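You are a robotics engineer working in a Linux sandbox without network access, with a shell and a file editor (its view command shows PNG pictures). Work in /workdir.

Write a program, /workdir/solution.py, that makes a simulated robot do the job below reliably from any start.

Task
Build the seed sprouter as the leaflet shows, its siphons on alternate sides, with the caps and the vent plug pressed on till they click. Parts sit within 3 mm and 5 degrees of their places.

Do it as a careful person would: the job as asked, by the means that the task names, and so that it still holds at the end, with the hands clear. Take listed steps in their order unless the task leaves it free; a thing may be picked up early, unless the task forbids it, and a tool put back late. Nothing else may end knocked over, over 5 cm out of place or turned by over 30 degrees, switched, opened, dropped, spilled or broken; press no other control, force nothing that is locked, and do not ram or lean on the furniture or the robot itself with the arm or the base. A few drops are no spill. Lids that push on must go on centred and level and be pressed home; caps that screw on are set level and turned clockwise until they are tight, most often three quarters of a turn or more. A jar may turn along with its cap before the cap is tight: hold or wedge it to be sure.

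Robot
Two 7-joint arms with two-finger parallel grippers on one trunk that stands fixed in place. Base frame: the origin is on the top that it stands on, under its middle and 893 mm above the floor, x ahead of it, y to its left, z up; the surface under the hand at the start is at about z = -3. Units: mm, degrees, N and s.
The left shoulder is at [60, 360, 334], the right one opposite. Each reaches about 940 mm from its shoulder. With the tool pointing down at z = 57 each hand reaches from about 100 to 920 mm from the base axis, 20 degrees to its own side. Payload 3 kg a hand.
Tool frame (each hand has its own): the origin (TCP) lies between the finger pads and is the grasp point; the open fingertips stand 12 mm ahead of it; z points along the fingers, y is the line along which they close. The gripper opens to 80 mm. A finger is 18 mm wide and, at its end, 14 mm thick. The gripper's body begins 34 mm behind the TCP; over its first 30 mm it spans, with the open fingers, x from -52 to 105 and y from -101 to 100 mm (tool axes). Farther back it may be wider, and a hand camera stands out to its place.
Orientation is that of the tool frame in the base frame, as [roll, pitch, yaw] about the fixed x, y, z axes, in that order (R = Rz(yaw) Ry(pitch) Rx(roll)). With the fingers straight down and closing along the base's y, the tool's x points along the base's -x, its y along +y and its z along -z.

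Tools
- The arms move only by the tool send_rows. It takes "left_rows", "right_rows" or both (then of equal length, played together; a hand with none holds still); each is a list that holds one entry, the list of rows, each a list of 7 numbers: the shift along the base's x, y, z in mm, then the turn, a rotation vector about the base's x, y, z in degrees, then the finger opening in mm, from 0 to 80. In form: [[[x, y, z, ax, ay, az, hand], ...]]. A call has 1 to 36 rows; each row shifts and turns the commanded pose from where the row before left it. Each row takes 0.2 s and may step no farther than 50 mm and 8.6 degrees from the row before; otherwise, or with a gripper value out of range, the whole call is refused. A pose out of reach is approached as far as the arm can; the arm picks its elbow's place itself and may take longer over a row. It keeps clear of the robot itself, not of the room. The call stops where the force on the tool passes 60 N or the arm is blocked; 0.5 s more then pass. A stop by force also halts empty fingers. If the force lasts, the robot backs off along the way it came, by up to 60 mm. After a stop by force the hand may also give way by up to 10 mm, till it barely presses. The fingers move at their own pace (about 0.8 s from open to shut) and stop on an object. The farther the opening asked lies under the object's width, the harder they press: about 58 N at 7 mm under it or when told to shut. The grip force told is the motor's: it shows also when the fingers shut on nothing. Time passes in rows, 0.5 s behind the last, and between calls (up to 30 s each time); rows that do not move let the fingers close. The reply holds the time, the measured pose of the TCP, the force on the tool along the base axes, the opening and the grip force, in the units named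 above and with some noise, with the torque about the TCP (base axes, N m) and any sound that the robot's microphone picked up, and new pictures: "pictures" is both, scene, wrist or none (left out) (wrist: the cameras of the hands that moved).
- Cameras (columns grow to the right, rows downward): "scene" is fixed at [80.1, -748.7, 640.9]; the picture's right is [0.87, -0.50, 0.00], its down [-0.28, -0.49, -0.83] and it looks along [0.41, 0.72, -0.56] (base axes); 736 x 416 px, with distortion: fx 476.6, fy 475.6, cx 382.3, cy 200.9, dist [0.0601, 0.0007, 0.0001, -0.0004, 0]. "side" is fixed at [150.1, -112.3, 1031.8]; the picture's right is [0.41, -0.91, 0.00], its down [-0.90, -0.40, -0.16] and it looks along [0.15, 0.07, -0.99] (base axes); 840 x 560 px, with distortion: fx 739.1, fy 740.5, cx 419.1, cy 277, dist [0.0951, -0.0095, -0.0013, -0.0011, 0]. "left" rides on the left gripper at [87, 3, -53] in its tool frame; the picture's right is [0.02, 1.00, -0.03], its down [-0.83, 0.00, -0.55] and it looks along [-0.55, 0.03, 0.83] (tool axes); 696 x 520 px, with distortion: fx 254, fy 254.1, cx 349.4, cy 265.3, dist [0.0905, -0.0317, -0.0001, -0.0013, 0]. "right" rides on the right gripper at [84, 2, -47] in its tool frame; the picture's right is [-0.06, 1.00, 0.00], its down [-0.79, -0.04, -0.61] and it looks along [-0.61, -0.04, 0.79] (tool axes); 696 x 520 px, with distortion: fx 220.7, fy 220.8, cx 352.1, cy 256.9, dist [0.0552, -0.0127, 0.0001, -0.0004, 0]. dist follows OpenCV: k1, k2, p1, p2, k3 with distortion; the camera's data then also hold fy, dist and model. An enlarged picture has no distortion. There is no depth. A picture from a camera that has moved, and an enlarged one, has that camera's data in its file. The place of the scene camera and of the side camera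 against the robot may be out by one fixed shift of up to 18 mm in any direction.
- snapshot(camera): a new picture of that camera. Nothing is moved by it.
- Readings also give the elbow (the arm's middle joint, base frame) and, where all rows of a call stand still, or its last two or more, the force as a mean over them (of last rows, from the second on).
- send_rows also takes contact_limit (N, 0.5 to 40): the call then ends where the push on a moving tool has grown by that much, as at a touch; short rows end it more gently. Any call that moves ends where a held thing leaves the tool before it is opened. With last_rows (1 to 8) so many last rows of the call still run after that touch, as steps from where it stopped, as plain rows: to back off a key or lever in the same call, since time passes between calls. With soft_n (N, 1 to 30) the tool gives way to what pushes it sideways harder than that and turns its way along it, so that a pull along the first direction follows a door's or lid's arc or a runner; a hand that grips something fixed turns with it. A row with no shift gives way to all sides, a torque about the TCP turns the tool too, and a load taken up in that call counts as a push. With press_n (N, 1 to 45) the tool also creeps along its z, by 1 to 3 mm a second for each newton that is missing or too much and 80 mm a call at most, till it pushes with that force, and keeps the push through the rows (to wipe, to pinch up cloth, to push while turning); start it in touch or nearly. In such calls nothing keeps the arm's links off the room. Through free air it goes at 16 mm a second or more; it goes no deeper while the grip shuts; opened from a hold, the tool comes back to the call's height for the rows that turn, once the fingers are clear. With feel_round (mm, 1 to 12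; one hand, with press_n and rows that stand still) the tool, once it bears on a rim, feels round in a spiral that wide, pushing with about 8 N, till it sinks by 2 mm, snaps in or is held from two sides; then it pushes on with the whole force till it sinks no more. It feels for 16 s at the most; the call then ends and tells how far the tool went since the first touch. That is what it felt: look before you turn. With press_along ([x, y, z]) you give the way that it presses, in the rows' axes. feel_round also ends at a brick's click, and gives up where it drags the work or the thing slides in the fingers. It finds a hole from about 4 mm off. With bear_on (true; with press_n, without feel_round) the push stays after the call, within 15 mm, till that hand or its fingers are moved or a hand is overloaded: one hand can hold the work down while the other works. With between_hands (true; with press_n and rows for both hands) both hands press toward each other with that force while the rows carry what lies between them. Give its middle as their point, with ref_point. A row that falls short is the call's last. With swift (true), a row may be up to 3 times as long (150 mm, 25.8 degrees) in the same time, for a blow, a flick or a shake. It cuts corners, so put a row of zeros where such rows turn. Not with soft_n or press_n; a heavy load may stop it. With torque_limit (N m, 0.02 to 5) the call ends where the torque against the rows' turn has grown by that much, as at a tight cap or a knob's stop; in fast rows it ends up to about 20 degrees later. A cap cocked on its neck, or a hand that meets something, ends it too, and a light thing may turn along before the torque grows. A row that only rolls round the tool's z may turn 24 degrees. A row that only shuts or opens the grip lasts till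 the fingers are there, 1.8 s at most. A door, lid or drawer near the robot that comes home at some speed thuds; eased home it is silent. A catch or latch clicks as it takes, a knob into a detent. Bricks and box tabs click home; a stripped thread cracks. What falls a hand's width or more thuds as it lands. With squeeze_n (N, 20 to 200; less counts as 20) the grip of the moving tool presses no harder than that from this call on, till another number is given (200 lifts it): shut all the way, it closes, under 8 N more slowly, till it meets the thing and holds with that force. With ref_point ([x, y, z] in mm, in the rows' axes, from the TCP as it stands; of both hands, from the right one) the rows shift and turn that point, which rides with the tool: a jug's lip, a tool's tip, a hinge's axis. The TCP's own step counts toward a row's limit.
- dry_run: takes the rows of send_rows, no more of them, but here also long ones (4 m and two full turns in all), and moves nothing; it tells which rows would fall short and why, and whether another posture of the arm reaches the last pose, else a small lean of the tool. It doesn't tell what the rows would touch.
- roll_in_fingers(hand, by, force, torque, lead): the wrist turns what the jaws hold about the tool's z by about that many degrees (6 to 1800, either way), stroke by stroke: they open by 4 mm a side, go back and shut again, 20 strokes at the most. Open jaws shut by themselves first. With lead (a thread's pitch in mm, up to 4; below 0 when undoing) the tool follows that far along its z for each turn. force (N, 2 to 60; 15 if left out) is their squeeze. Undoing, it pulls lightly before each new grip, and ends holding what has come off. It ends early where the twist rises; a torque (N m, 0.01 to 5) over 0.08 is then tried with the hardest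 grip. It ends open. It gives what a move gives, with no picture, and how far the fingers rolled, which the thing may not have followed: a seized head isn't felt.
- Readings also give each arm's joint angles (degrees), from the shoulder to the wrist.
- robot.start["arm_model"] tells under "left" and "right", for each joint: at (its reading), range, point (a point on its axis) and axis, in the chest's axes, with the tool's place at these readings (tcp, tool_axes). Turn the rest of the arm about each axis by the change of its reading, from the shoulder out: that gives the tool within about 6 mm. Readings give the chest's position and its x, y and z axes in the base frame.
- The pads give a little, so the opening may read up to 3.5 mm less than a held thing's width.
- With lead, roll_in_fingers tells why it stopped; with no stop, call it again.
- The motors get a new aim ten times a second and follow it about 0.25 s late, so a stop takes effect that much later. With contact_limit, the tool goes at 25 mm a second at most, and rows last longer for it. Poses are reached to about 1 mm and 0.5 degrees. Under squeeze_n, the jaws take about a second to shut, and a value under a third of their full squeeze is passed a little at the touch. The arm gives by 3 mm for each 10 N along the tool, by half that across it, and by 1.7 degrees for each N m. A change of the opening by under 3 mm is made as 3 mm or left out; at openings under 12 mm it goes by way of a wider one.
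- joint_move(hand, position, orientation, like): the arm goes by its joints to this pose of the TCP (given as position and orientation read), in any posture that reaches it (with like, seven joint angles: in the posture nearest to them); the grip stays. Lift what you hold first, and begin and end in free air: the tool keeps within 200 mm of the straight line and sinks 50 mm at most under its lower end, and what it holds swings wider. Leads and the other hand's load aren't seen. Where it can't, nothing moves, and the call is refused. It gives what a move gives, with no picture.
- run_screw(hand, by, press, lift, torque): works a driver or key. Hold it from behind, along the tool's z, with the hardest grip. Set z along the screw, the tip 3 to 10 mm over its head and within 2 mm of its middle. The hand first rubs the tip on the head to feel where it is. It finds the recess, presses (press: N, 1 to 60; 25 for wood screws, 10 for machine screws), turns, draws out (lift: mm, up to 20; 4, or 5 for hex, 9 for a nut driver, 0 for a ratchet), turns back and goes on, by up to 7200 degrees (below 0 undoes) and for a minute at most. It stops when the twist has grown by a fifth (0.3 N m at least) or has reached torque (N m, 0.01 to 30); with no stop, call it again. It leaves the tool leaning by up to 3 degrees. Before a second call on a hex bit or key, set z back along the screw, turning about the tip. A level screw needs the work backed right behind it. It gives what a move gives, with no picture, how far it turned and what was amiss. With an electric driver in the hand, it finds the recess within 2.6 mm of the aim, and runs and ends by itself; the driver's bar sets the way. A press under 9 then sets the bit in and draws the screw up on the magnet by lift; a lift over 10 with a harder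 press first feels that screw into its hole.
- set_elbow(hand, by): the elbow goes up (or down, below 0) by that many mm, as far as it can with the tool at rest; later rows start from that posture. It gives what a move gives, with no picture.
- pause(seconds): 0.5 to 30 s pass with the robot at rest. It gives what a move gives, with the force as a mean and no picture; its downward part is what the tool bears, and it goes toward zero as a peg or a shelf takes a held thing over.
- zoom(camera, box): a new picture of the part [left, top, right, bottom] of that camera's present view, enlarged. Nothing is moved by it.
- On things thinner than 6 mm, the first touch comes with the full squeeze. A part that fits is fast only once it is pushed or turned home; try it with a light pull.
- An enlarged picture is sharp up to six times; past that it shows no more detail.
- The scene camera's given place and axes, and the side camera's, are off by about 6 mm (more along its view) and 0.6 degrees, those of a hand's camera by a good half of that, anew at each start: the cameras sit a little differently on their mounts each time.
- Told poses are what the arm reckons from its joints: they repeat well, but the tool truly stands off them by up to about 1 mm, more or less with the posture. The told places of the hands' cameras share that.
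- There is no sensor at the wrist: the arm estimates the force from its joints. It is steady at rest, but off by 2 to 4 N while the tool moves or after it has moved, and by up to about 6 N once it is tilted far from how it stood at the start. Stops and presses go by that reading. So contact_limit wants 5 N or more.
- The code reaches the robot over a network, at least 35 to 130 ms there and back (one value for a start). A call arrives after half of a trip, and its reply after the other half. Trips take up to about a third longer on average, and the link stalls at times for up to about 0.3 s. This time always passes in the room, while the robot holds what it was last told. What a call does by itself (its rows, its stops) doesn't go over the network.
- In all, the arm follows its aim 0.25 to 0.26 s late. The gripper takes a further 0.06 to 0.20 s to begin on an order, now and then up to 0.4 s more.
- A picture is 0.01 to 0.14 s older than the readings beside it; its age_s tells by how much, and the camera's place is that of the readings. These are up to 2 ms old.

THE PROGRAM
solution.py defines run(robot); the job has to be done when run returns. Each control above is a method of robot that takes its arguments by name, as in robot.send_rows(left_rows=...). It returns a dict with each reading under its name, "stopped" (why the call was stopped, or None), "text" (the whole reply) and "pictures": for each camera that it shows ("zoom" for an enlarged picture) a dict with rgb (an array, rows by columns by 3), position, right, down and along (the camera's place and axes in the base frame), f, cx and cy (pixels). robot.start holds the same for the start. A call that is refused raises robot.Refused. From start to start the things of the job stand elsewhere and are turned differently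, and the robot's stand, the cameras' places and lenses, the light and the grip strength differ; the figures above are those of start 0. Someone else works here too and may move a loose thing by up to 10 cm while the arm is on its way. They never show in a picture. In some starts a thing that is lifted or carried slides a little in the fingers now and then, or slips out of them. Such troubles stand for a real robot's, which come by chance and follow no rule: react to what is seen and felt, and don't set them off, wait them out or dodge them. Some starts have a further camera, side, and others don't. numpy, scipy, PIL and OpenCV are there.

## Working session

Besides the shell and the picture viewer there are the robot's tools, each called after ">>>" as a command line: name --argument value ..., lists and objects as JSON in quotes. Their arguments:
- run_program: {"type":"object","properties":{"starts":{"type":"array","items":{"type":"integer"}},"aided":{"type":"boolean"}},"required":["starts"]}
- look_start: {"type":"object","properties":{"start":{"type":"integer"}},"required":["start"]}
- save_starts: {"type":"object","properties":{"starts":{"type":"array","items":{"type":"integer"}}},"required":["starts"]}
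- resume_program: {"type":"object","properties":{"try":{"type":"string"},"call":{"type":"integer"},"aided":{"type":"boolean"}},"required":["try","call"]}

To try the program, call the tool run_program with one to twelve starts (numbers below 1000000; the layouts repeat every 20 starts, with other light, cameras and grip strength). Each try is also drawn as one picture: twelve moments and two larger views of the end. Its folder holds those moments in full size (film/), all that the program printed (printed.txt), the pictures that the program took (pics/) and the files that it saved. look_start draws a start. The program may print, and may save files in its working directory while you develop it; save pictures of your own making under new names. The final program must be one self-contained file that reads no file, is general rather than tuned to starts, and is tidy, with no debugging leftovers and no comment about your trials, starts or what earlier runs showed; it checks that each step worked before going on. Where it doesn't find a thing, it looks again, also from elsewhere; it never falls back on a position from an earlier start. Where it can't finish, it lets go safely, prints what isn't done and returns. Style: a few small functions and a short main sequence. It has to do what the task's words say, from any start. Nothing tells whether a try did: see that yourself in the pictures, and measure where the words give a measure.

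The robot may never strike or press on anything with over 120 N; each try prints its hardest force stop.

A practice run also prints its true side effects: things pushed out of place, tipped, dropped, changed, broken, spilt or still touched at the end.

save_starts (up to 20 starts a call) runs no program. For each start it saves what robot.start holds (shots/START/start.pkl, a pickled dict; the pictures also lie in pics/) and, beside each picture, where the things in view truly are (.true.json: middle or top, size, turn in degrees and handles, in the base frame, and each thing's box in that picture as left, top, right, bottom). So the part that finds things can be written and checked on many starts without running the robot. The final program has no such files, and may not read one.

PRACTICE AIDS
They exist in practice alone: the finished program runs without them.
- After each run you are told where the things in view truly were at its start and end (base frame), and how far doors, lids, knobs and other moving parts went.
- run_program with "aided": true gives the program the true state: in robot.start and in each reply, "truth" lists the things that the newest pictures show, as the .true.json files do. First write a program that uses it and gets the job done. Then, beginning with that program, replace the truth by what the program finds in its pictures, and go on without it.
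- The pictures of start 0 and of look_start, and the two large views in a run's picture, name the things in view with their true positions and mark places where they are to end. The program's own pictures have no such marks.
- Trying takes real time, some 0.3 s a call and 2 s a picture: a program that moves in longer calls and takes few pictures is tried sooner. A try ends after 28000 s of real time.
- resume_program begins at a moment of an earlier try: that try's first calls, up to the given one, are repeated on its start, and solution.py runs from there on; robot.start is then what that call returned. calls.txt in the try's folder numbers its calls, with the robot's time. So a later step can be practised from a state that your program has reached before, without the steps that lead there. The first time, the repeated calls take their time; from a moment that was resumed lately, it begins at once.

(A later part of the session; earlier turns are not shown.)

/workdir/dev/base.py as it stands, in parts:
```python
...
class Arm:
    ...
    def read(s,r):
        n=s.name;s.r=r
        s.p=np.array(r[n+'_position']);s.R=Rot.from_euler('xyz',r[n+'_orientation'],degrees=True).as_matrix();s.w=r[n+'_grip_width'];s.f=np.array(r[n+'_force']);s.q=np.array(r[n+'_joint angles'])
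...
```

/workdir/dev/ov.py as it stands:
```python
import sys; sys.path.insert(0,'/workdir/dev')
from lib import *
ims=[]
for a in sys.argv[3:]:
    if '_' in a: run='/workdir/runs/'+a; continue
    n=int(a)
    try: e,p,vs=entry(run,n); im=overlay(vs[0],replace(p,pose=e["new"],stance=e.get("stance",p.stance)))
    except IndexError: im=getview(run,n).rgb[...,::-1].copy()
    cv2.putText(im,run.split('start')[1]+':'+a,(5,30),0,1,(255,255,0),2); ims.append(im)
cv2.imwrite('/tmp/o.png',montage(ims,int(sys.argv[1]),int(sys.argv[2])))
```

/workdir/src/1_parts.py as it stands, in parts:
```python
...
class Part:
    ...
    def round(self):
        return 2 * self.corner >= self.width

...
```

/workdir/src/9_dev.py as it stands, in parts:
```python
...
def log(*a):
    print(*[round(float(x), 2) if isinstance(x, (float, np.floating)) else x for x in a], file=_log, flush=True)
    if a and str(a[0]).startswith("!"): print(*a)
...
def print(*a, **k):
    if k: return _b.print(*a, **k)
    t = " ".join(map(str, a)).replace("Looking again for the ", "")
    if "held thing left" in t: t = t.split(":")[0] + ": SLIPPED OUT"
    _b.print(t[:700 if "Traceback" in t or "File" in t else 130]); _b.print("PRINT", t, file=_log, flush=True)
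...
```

>>> run_program --starts '[102,106,107,0,3,4,9,12]' --aided true

```text
start 102: the program ran to its end; ended at 620 s after 332 calls; force stops 0; side effects: sp vent was dropped, not set down; picture: runs/022_start102/film.png
truly, at the start (base frame, mm): sprouting tier middle [346.0, -332.0, 17.0], turned 179.0 degrees; sprouting tier middle [394.0, 84.0, 17.0], turned -76.0 degrees; sprouting tier middle [422.0, 224.0, 17.0], turned 17.0 degrees; sprouter lid middle [355.0, -194.0, 12.0], turned 8.0 degrees; siphon cap middle [273.0, 172.0, 8.0], turned -169.0 degrees; siphon cap middle [262.0, 114.0, 8.0], turned 81.0 degrees; siphon cap middle [210.0, -214.0, 8.0], turned -146.0 degrees; vent plug middle [214.0, -345.0, 12.0], turned 102.0 degrees; sprouter leaflet middle [598.0, -100.0, 119.0], turned -97.0 degrees; drip dish middle [352.0, -55.0, 24.0], turned -96.0 degrees; sprouter kit board middle [322.0, -51.0, 0.0], turned -96.0 degrees
truly, at the end (base frame, mm): sprouting tier middle [351.0, -55.0, 60.0], turned -97.0 degrees; sprouting tier middle [352.0, -54.0, 90.0], turned 83.0 degrees; sprouting tier middle [353.0, -55.0, 120.0], turned -97.0 degrees; sprouter lid middle [353.0, -55.0, 145.0], turned -7.0 degrees; siphon cap middle [348.0, -81.0, 61.0], turned -89.0 degrees; siphon cap middle [355.0, -29.0, 90.0], turned 81.0 degrees; siphon cap middle [349.0, -80.0, 120.0], turned -126.0 degrees; vent plug middle [262.0, -205.0, 11.0], turned -144.0 degrees; misting bottle middle [315.0, 517.0, 105.0], turned 164.0 degrees
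truly, parts that move: misting bottle trigger turns from 0 (shut) to 20 (open) degrees: -0 at the start, -0 to -0 on the way, -0 at the end
DROP plug [175. -59. 152.]
plug: test drop
plug: the plug was not found
plug: the plug was not found
Not done: the plug could not be fitted. Still to be fitted: plug.

start 106: the program ran to its end; ended at 650 s after 336 calls; force stops 0; side effects: sp vent was dropped, not set down; picture: runs/022_start106/film.png
truly, at the start (base frame, mm): sprouting tier middle [338.0, -268.0, 18.0], turned 89.0 degrees; sprouting tier middle [376.0, 186.0, 18.0], turned -16.0 degrees; sprouting tier middle [358.0, 27.0, 18.0], turned 78.0 degrees; sprouter lid middle [320.0, -415.0, 13.0], turned -141.0 degrees; siphon cap middle [237.0, 101.0, 9.0], turned 0.0 degrees; siphon cap middle [233.0, 19.0, 9.0], turned 23.0 degrees; siphon cap middle [207.0, -283.0, 9.0], turned -96.0 degrees; vent plug middle [176.0, -390.0, 11.0], turned 115.0 degrees; sprouter leaflet middle [552.0, -138.0, 123.0], turned -96.0 degrees; drip dish middle [324.0, -116.0, 24.0], turned -95.0 degrees; sprouter kit board middle [295.0, -114.0, 1.0], turned -95.0 degrees
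truly, at the end (base frame, mm): sprouting tier middle [325.0, -116.0, 60.0], turned -95.0 degrees; sprouting tier middle [324.0, -116.0, 89.0], turned 85.0 degrees; sprouting tier middle [325.0, -116.0, 118.0], turned -95.0 degrees; sprouter lid middle [325.0, -117.0, 143.0], turned -5.0 degrees; siphon cap middle [323.0, -142.0, 60.0], turned 80.0 degrees; siphon cap middle [327.0, -90.0, 90.0], turned -57.0 degrees; siphon cap middle [323.0, -141.0, 119.0], turned -36.0 degrees; vent plug middle [281.0, -195.0, 11.0], turned -175.0 degrees; misting bottle trigger middle [301.0, 446.0, 176.0], turned to -0.0 degrees (shut 0.0, open 20.0); misting bottle middle [272.0, 454.0, 106.0], turned 165.0 degrees
truly, parts that move: misting bottle trigger turns from 0 (shut) to 20 (open) degrees: -0 at the start, -0 to -0 on the way, -0 at the end
DROP plug [ 83. -36. 160.]
plug: test drop
plug: no arm can take the plug
plug: no arm can take the plug
plug: no arm can take the plug
Not done: the plug could not be fitted. Still to be fitted: plug.

start 107: the program ran to its end; ended at 738 s after 367 calls; force stops 0; side effects: none; picture: runs/022_start107/film.png
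truly, at the start (base frame, mm): sprouting tier middle [384.0, -205.0, 23.0], turned 100.0 degrees; sprouting tier middle [321.0, 238.0, 23.0], turned 83.0 degrees; sprouting tier middle [341.0, 105.0, 23.0], turned 94.0 degrees; sprouter lid middle [393.0, -353.0, 18.0], turned -120.0 degrees; siphon cap middle [200.0, 126.0, 14.0], turned -76.0 degrees; siphon cap middle [222.0, 68.0, 14.0], turned 47.0 degrees; siphon cap middle [280.0, -225.0, 14.0], turned 10.0 degrees; vent plug middle [294.0, -366.0, 18.0], turned -80.0 degrees; sprouter leaflet middle [554.0, 38.0, 126.0], turned -80.0 degrees; drip dish middle [341.0, -54.0, 29.0], turned -80.0 degrees; sprouter kit board middle [313.0, -59.0, 6.0], turned -80.0 degrees
truly, at the end (base frame, mm): sprouting tier middle [342.0, -54.0, 65.0], turned -80.0 degrees; sprouting tier middle [342.0, -54.0, 94.0], turned 100.0 degrees; sprouting tier middle [341.0, -53.0, 124.0], turned -80.0 degrees; sprouter lid middle [340.0, -54.0, 148.0], turned -80.0 degrees; siphon cap middle [346.0, -79.0, 66.0], turned 24.0 degrees; siphon cap middle [337.0, -29.0, 95.0], turned 147.0 degrees; siphon cap middle [346.0, -78.0, 124.0], turned 70.0 degrees; vent plug middle [428.0, 265.0, 8.0], turned 27.0 degrees
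truly, parts that move: misting bottle trigger turns from 0 (shut) to 20 (open) degrees: -0 at the start, -0 to -0 on the way, -0 at the end
DROP plug [ -1.   0. 193.]
plug: test drop
! ASIDE plug 180 [  0. -11. 156.  87.  -0.  -0.] [-115.    5.   13.   45.  -73.   -0.]
DROP plug [-58.  -4. 170.]
plug: test drop
plug: the plug was not found
Not done: the plug could not be fitted. Still to be fitted: plug.

start 0: the program ran to its end; ended at 914 s after 461 calls; force stops 0; side effects: none; picture: runs/022_start0/film.png
truly, at the start (base frame, mm): sprouting tier middle [425.0, -354.0, 24.0], turned 74.0 degrees; sprouting tier middle [393.0, -183.0, 24.0], turned -159.0 degrees; sprouting tier middle [316.0, 273.0, 24.0], turned 95.0 degrees; sprouter lid middle [346.0, 120.0, 19.0], turned -173.0 degrees; siphon cap middle [231.0, 124.0, 14.0], turned 105.0 degrees; siphon cap middle [226.0, 91.0, 14.0], turned 44.0 degrees; siphon cap middle [284.0, -218.0, 14.0], turned -168.0 degrees; vent plug middle [323.0, -354.0, 17.0], turned 9.0 degrees; sprouter leaflet middle [565.0, -15.0, 124.0], turned -81.0 degrees
truly, at the end (base frame, mm): sprouting tier middle [350.0, -47.0, 67.0], turned -80.0 degrees; sprouting tier middle [350.0, -47.0, 96.0], turned 100.0 degrees; sprouting tier middle [351.0, -48.0, 126.0], turned -80.0 degrees; sprouter lid middle [352.0, -49.0, 151.0], turned -170.0 degrees; siphon cap middle [355.0, -73.0, 67.0], turned 157.0 degrees; siphon cap middle [345.0, -22.0, 97.0], turned 74.0 degrees; siphon cap middle [355.0, -74.0, 127.0], turned -102.0 degrees; vent plug middle [329.0, -138.0, 17.0], turned -18.0 degrees; misting bottle trigger middle [188.0, 492.0, 182.0], turned to -0.0 degrees (shut 0.0,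 open 20.0); misting bottle middle [158.0, 492.0, 112.0], turned 179.0 degrees
truly, parts that move: misting bottle trigger turns from 0 (shut) to 20 (open) degrees: -0 at the start, -0 to -0 on the way, -0 at the end
DROP plug [139. -36. 110.]
plug: test drop
DROP plug [  1.   1. 179.]
plug: test drop
plug: the plug is no longer where it was
DROP plug [  1.  -9. 185.]
plug: test drop
plug: no arm can take the plug
Not done: the plug could not be fitted. Still to be fitted: plug.

start 3: the program ran to its end; ended at 808 s after 418 calls; force stops 0; side effects: none; picture: runs/022_start3/film.png
truly, at the start (base frame, mm): sprouting tier middle [432.0, -335.0, 17.0], turned -47.0 degrees; sprouting tier middle [401.0, -187.0, 17.0], turned 113.0 degrees; sprouting tier middle [329.0, 125.0, 17.0], turned 105.0 degrees; sprouter lid middle [297.0, 261.0, 12.0], turned 93.0 degrees; siphon cap middle [191.0, 143.0, 8.0], turned 97.0 degrees; siphon cap middle [213.0, 75.0, 8.0], turned 17.0 degrees; siphon cap middle [278.0, -225.0, 8.0], turned -60.0 degrees; vent plug middle [294.0, -328.0, 10.0], turned -68.0 degrees; sprouter leaflet middle [568.0, -25.0, 118.0], turned -77.0 degrees; drip dish middle [342.0, -36.0, 24.0], turned -77.0 degrees; sprouter kit board middle [314.0, -42.0, 0.0], turned -77.0 degrees
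truly, at the end (base frame, mm): sprouting tier middle [343.0, -34.0, 59.0], turned -76.0 degrees; sprouting tier middle [343.0, -34.0, 89.0], turned 105.0 degrees; sprouting tier middle [342.0, -35.0, 118.0], turned -74.0 degrees; sprouter lid middle [343.0, -35.0, 143.0], turned 106.0 degrees; siphon cap middle [349.0, -59.0, 60.0], turned -162.0 degrees; siphon cap middle [336.0, -10.0, 89.0], turned 119.0 degrees; siphon cap middle [349.0, -59.0, 119.0], turned 3.0 degrees; vent plug middle [343.0, -35.0, 158.0], turned -38.0 degrees; misting bottle trigger middle [144.0, 491.0, 175.0], turned to -0.0 degrees (shut 0.0, open 20.0)
truly, parts that move: misting bottle trigger turns from 0 (shut) to 20 (open) degrees: -0 at the start, -0 to -0 on the way, -0 at the end
DROP plug [ 274. -115.   20.]
plug: test drop
DROP plug [178. -76.  56.]
plug: test drop
DROP plug [161. -68.  21.]
plug: test drop
The sprouter is built.

start 4: the program ran to its end; ended at 805 s after 425 calls; force stops 0; side effects: none; picture: runs/022_start4/film.png
truly, at the start (base frame, mm): sprouting tier middle [404.0, 180.0, 23.0], turned 90.0 degrees; sprouting tier middle [360.0, -135.0, 23.0], turned -80.0 degrees; sprouting tier middle [431.0, 321.0, 23.0], turned -90.0 degrees; sprouter lid middle [325.0, -285.0, 18.0], turned -102.0 degrees; siphon cap middle [286.0, 225.0, 13.0], turned -23.0 degrees; siphon cap middle [287.0, 168.0, 13.0], turned -132.0 degrees; siphon cap middle [243.0, -119.0, 13.0], turned -86.0 degrees; vent plug middle [207.0, -254.0, 17.0], turned -99.0 degrees; misting bottle trigger middle [371.0, 591.0, 181.0], turned to -0.0 degrees (shut 0.0, open 20.0); sprouter leaflet middle [579.0, 13.0, 127.0], turned -99.0 degrees; misting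 bottle middle [342.0, 601.0, 111.0], turned 161.0 degrees; drip dish middle [356.0, 29.0, 29.0], turned -99.0 degrees; sprouter kit board middle [327.0, 33.0, 6.0], turned -99.0 degrees
truly, at the end (base frame, mm): sprouting tier middle [356.0, 28.0, 65.0], turned -99.0 degrees; sprouting tier middle [357.0, 27.0, 95.0], turned 81.0 degrees; sprouting tier middle [356.0, 26.0, 125.0], turned -99.0 degrees; sprouter lid middle [356.0, 26.0, 149.0], turned -99.0 degrees; siphon cap middle [353.0, 2.0, 66.0], turned -18.0 degrees; siphon cap middle [361.0, 52.0, 96.0], turned -154.0 degrees; siphon cap middle [352.0, 1.0, 125.0], turned -106.0 degrees; vent plug middle [436.0, 268.0, 16.0], turned 59.0 degrees; misting bottle middle [342.0, 601.0, 111.0], turned 161.0 degrees
truly, parts that move: misting bottle trigger turns from 0 (shut) to 20 (open) degrees: -0 at the start, -0 to -0 on the way, -0 at the end
DROP plug [255. -88.  22.]
plug: test drop
DROP plug [  0.  -0. 194.]
plug: test drop
DROP plug [  3.  -1. 194.]
plug: test drop
plug: the plug was not found
Not done: the plug could not be fitted. Still to be fitted: plug.

start 9: the program ran to its end; ended at 988 s after 519 calls; force stops 0; side effects: none; picture: runs/022_start9/film.png
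truly, at the start (base frame, mm): sprouting tier middle [416.0, 33.0, 20.0], turned 75.0 degrees; sprouting tier middle [357.0, -276.0, 20.0], turned -3.0 degrees; sprouting tier middle [439.0, 182.0, 20.0], turned 63.0 degrees; sprouter lid middle [297.0, -421.0, 15.0], turned 71.0 degrees; siphon cap middle [299.0, 97.0, 10.0], turned 87.0 degrees; siphon cap middle [289.0, 30.0, 10.0], turned -69.0 degrees; siphon cap middle [213.0, -245.0, 10.0], turned 7.0 degrees; vent plug middle [191.0, -369.0, 13.0], turned -99.0 degrees; sprouter leaflet middle [564.0, -220.0, 120.0], turned -100.0 degrees; misting bottle middle [362.0, 458.0, 108.0], turned 160.0 degrees; drip dish middle [359.0, -114.0, 26.0], turned -100.0 degrees
truly, at the end (base frame, mm): sprouting tier middle [359.0, -115.0, 63.0], turned -100.0 degrees; sprouting tier middle [359.0, -115.0, 93.0], turned 80.0 degrees; sprouting tier middle [359.0, -115.0, 123.0], turned -100.0 degrees; sprouter lid middle [359.0, -114.0, 147.0], turned 80.0 degrees; siphon cap middle [354.0, -140.0, 63.0], turned 87.0 degrees; siphon cap middle [363.0, -89.0, 93.0], turned -69.0 degrees; siphon cap middle [355.0, -140.0, 123.0], turned 98.0 degrees; vent plug middle [327.0, -318.0, 14.0], turned -145.0 degrees; sprouter leaflet middle [564.0, -220.0, 120.0], turned -100.0 degrees; drip dish middle [359.0, -114.0, 26.0], turned -100.0 degrees; sprouter kit board middle [329.0, -109.0, 3.0], turned -100.0 degrees; misting bottle middle [362.0, 458.0, 108.0], turned 160.0 degrees
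truly, parts that move: misting bottle trigger turns from 0 (shut) to 20 (open) degrees: -0 at the start, -0 to -0 on the way, -0 at the end
lid: SLIPPED OUT
DROP plug [204. -85.  60.]
plug: test drop
DROP plug [175. -74.  55.]
plug: test drop
! ASIDE plug 180 [196. -37.   3.  20.   0.  -0.] [200.   0.   0.  -0.   0.   0.]
DROP plug [201.   1.  47.]
plug: test drop
! ASIDE plug 180 [202.   1.   3. -25.  -0.   0.] [200.   0.   0. -45.   0.   0.]
! ASIDE plug 180 [200.  -0.   3. -22.   0.  -0.] [200.   0.   0. -45.   0.   0.]
! ASIDE plug 180 [202.  -1.   2.  10.   0.  -0.] [285. -65.  13. -45. -73.  -0.]
plug: SLIPPED OUT
! ASIDE plug 180 [243. -33.   3.  22.   0.  -0.] [ 195.   -5.   13. -135.  -73.   -0.]
plug: the right arm fell short
Not done: the right arm fell short. Still to be fitted: plug.

start 12: the program ran to its end; ended at 850 s after 434 calls; force stops 0; side effects: sp vent was dropped, not set down; picture: runs/022_start12/film.png
truly, at the start (base frame, mm): sprouting tier middle [374.0, 200.0, 19.0], turned 79.0 degrees; sprouting tier middle [303.0, -79.0, 19.0], turned 66.0 degrees; sprouting tier middle [391.0, 351.0, 19.0], turned -103.0 degrees; sprouter lid middle [248.0, -241.0, 14.0], turned -172.0 degrees; siphon cap middle [268.0, 274.0, 9.0], turned -90.0 degrees; siphon cap middle [250.0, 226.0, 9.0], turned -99.0 degrees; siphon cap middle [184.0, -79.0, 9.0], turned 96.0 degrees; vent plug middle [168.0, -182.0, 12.0], turned -29.0 degrees; misting bottle trigger middle [366.0, 628.0, 177.0], turned to -0.0 degrees (shut 0.0, open 20.0); sprouter leaflet middle [527.0, -89.0, 124.0], turned -100.0 degrees; misting bottle middle [338.0, 639.0, 107.0], turned 158.0 degrees; drip dish middle [317.0, 67.0, 25.0], turned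 -102.0 degrees; sprouter kit board middle [288.0, 74.0, 2.0], turned -102.0 degrees
truly, at the end (base frame, mm): sprouting tier middle [318.0, 67.0, 61.0], turned -102.0 degrees; sprouting tier middle [318.0, 67.0, 90.0], turned 78.0 degrees; sprouting tier middle [317.0, 68.0, 120.0], turned -102.0 degrees; sprouter lid middle [317.0, 68.0, 145.0], turned 168.0 degrees; siphon cap middle [312.0, 42.0, 62.0], turned 179.0 degrees; siphon cap middle [323.0, 92.0, 91.0], turned 179.0 degrees; siphon cap middle [312.0, 43.0, 121.0], turned 166.0 degrees; vent plug middle [204.0, -120.0, 12.0], turned -37.0 degrees
truly, parts that move: misting bottle trigger turns from 0 (shut) to 20 (open) degrees: -0 at the start, -0 to -0 on the way, -0 at the end
orange tier: the orange tier is no longer where it was
cap: the cap is no longer where it was
DROP plug [191. -64.  90.]
plug: test drop
plug: the plug was not found
plug: the plug was not found
Not done: the plug could not be fitted. Still to be fitted: plug.
```

```bash
cd /workdir && cat > /tmp/a.py <<'E'
import re,glob,numpy as np
for f in sorted(glob.glob('runs/022_*/log.txt')):
    L=open(f).read().split('\n'); print(f[9:-8])
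    for a,b in zip(L,L[1:]):
        if a.startswith('fit fallen plug'):
            v=[float(x) for x in re.findall(r'-?\d+\.?\d*',a)]; t=[float(x) for x in re.findall(r'-?\d+\.?\d*',b)]
            if v[3]>.45 or np.hypot(v[5]-t[1],v[6]-t[2])<40: print('  ',int(v[0]),int(v[1]),'cand',v[2],'q',v[3],'st',int(v[4]),np.round(v[5:9]),'truth',t)
        if a.startswith('PRINT') and 'plug' in a and 'test drop' not in a: print('     ',a[6:60])
E
python3 /tmp/a.py
```

```text
start0
      DROP plug [139. -36. 110.]
   311 313 cand 0.83 q 0.88 st 0 [ 338. -190.    6.  -85.] truth [313.0, 338.0, -190.0, 17.0, 0.0]
      DROP plug [  1.   1. 179.]
   356 358 cand 0.67 q 0.62 st 52 [352. -46. 160.  66.] truth [358.0, 353.0, -47.0, 174.0, 71.0]
   368 370 cand 0.37 q 0.49 st 180 [ 295. -368.   11.  -61.] truth [370.0, 353.0, -47.0, 174.0, 71.0]
      plug: the plug is no longer where it was
   407 409 cand 0.66 q 0.6 st 52 [ 351.  -48.  161. -168.] truth [409.0, 353.0, -47.0, 174.0, 71.0]
   419 421 cand 0.37 q 0.49 st 180 [ 295. -367.   13.  -65.] truth [421.0, 353.0, -47.0, 174.0, 71.0]
      DROP plug [  1.  -9. 185.]
   456 458 cand 0.79 q 0.89 st 180 [ 328. -139.    9. -127.] truth [458.0, 329.0, -138.0, 17.0, 180.0]
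      plug: no arm can take the plug
      Not done: the plug could not be fitted. Still to be fi
start102
      DROP plug [175. -59. 152.]
   292 294 cand 0.65 q 0.53 st 52 [ 262. -205.    1.   26.] truth [294.0, 262.0, -205.0, 11.0, 90.0]
      plug: the plug was not found
   323 325 cand 0.66 q 0.52 st 180 [ 262. -205.    3. -117.] truth [325.0, 262.0, -205.0, 11.0, 90.0]
      plug: the plug was not found
      Not done: the plug could not be fitted. Still to be fi
start106
      DROP plug [ 83. -36. 160.]
   301 303 cand 0.85 q 0.88 st 0 [ 282. -195.    1. -102.] truth [303.0, 281.0, -195.0, 11.0, 0.0]
      plug: no arm can take the plug
   316 318 cand 0.87 q 0.88 st 0 [ 282. -195.    0. -106.] truth [318.0, 281.0, -195.0, 11.0, 0.0]
      plug: no arm can take the plug
   331 333 cand 0.87 q 0.88 st 0 [ 282. -195.    1.  -89.] truth [333.0, 281.0, -195.0, 11.0, 0.0]
      plug: no arm can take the plug
      Not done: the plug could not be fitted. Still to be fi
start107
      DROP plug [ -1.   0. 193.]
   279 281 cand 0.73 q 0.73 st 180 [331. -56. 162.   8.] truth [281.0, 331.0, -56.0, 172.0, 180.0]
      ! ASIDE plug 180 [  0. -11. 156.  87.  -0.  -0.] [-115
      DROP plug [-58.  -4. 170.]
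   340 342 cand 0.56 q 0.22 st 52 [ 410.  260.   41. -179.] truth [342.0, 428.0, 265.0, 8.0, 52.0]
      plug: the plug was not found
      Not done: the plug could not be fitted. Still to be fi
start12
      DROP plug [191. -64.  90.]
   360 362 cand 0.69 q 0.56 st 180 [ 203. -121.    6. -105.] truth [362.0, 204.0, -120.0, 12.0, 90.0]
      plug: the plug was not found
   412 414 cand 0.69 q 0.56 st 180 [ 203. -121.    6. -109.] truth [414.0, 204.0, -120.0, 12.0, 90.0]
      plug: the plug was not found
      Not done: the plug could not be fitted. Still to be fi
start3
      DROP plug [ 274. -115.   20.]
   310 312 cand 0.96 q 0.93 st 0 [ 294. -328.   -2.  -76.] truth [312.0, 294.0, -328.0, 10.0, 0.0]
      DROP plug [178. -76.  56.]
   341 343 cand 0.9 q 0.91 st 0 [ 310. -227.   -2.  -75.] truth [343.0, 310.0, -226.0, 10.0, 0.0]
      DROP plug [161. -68.  21.]
   372 374 cand 0.91 q 0.88 st 0 [ 313. -208.   -3.  -76.] truth [374.0, 313.0, -208.0, 10.0, 0.0]
start4
      DROP plug [255. -88.  22.]
   310 312 cand 0.94 q 0.94 st 0 [ 230. -210.    5. -102.] truth [312.0, 229.0, -210.0, 15.0, 0.0]
      DROP plug [  0.  -0. 194.]
   355 357 cand 0.65 q 0.84 st 0 [355.  26. 156. -13.] truth [357.0, 355.0, 26.0, 166.0, 0.0]
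   361 363 cand 0.38 q 0.47 st 90 [ 207. -255.  -11.  133.] truth [363.0, 355.0, 26.0, 166.0, 0.0]
      DROP plug [  3.  -1. 194.]
   411 413 cand 0.66 q 0.39 st 52 [435. 265.  17. -44.] truth [413.0, 436.0, 268.0, 16.0, 90.0]
   417 419 cand 0.4 q 0.47 st 90 [ 206. -255.  -11.  128.] truth [419.0, 436.0, 268.0, 16.0, 90.0]
      plug: the plug was not found
      Not done: the plug could not be fitted. Still to be fi
start9
      DROP plug [204. -85.  60.]
   342 344 cand 0.9 q 0.91 st 0 [ 238. -299.    1.  -97.] truth [344.0, 238.0, -299.0, 13.0, 0.0]
      DROP plug [175. -74.  55.]
   373 375 cand 0.95 q 0.82 st 180 [ 287. -301.    4.  -81.] truth [375.0, 287.0, -300.0, 13.0, 180.0]
      ! ASIDE plug 180 [196. -37.   3.  20.   0.  -0.] [200.
      DROP plug [201.   1.  47.]
   402 404 cand 0.96 q 0.8 st 180 [ 323. -313.    4. -125.] truth [404.0, 323.0, -312.0, 13.0, 180.0]
      ! ASIDE plug 180 [202.   1.   3. -25.  -0.   0.] [200.
   436 438 cand 0.95 q 0.82 st 180 [ 322. -311.    5. -123.] truth [438.0, 322.0, -311.0, 13.0, 180.0]
      ! ASIDE plug 180 [200.  -0.   3. -22.   0.  -0.] [200.
   468 470 cand 0.96 q 0.81 st 180 [ 322. -313.    4.  -91.] truth [470.0, 322.0, -312.0, 13.0, 180.0]
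      ! ASIDE plug 180 [202.  -1.   2.  10.   0.  -0.] [285.
      plug: SLIPPED OUT
   496 498 cand 0.94 q 0.82 st 180 [ 282. -347.    5.  -79.] truth [498.0, 282.0, -347.0, 13.0, 180.0]
      ! ASIDE plug 180 [243. -33.   3.  22.   0.  -0.] [ 195
      plug: the right arm fell short
      Not done: the right arm fell short. Still to be fitted
```

```bash
cd /workdir && python3 dev/ov.py 4 400 022_start102 292 294 022_start12 360 362 022_start107 340 342 022_start4 411 413 022_start0 356 358 456 022_start106 301; tail -12 runs/022_start9/log.txt | cut -c1-260
```

```text
fit <genexpr> plug [512] score 0.63 q 0.67 [ 317.9  -305.57   60.    125.58  -73.02   -0.78] d [ 0.14  0.19 -0.18  0.    0.   -0.  ] 109.69
SLID plug [ 1.09  0.45 -0.34 -0.    0.   -0.  ] 22.4
   513 978.5 send_ r  [326.4, -317.1, 50.9] F [-0.6, 1.1, 1.5] w 22.2 q [ -14   29    3  139 -151  -31   16] 
   514 981.0 send_ r {'contact_limit': 12} [326.1, -317.1, 18.8] F [0.2, 2.8, -0.2] w 22.2 q [ -15   35    3  137 -149  -28   12] {'stopped': 'contact'}
GAP plug [-0.47 -0.32 -2.02  0.41 -0.02 -0.25] 0 [ 0.2  2.8 -0.2]
   515 982.4 send_ r  [326.1, -317.1, 18.7] F [0.2, 2.8, -0.3] w 33.2 q [ -14   35    3  137 -149  -28   12] 
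   516 984.0 send_ r  [325.7, -316.9, 78.5] F [0.2, 2.2, 0.5] w 33.2 q [ -26   25   17  139 -163  -32   30] 
   517 986.5 send_ r  [377.8, -309.1, 178.5] F [-0.9, 1.0, -0.3] w 33.2 q [ -13    2   10  142 -158  -32   90] {'right hand out of reach, approached as far as the arm can': 'row 9 (row 9: joint 6 at its end (1 is at the shoulder); short by 5.0 mm and 2.0 degre
PRINT plug: the right arm fell short
   518 987.4 send_ r  [377.8, -309.2, 178.3] F [-1.2, 0.8, -0.1] w 33.2 q [ -14    2   10  142 -158  -32   90] {'right hand out of reach, approached as far as the arm can': 'row 1 (row 1: joint 6 at its end (1 is at the shoulder); short by 15.0 mm and 0.0 degr
PRINT Not done: the right arm fell short. Still to be fitted: plug.
   519 988.3 send_ r  [377.8, -309.2, 178.3] F [-1.1, 1.0, 0.0] w 33.2 q [ -14    2   10  142 -158  -32   90] {'right hand out of reach, approached as far as the arm can': 'row 1 (row 1: joint 6 at its end (1 is at the shoulder); short by 14.0 mm and 0.0 degre
```

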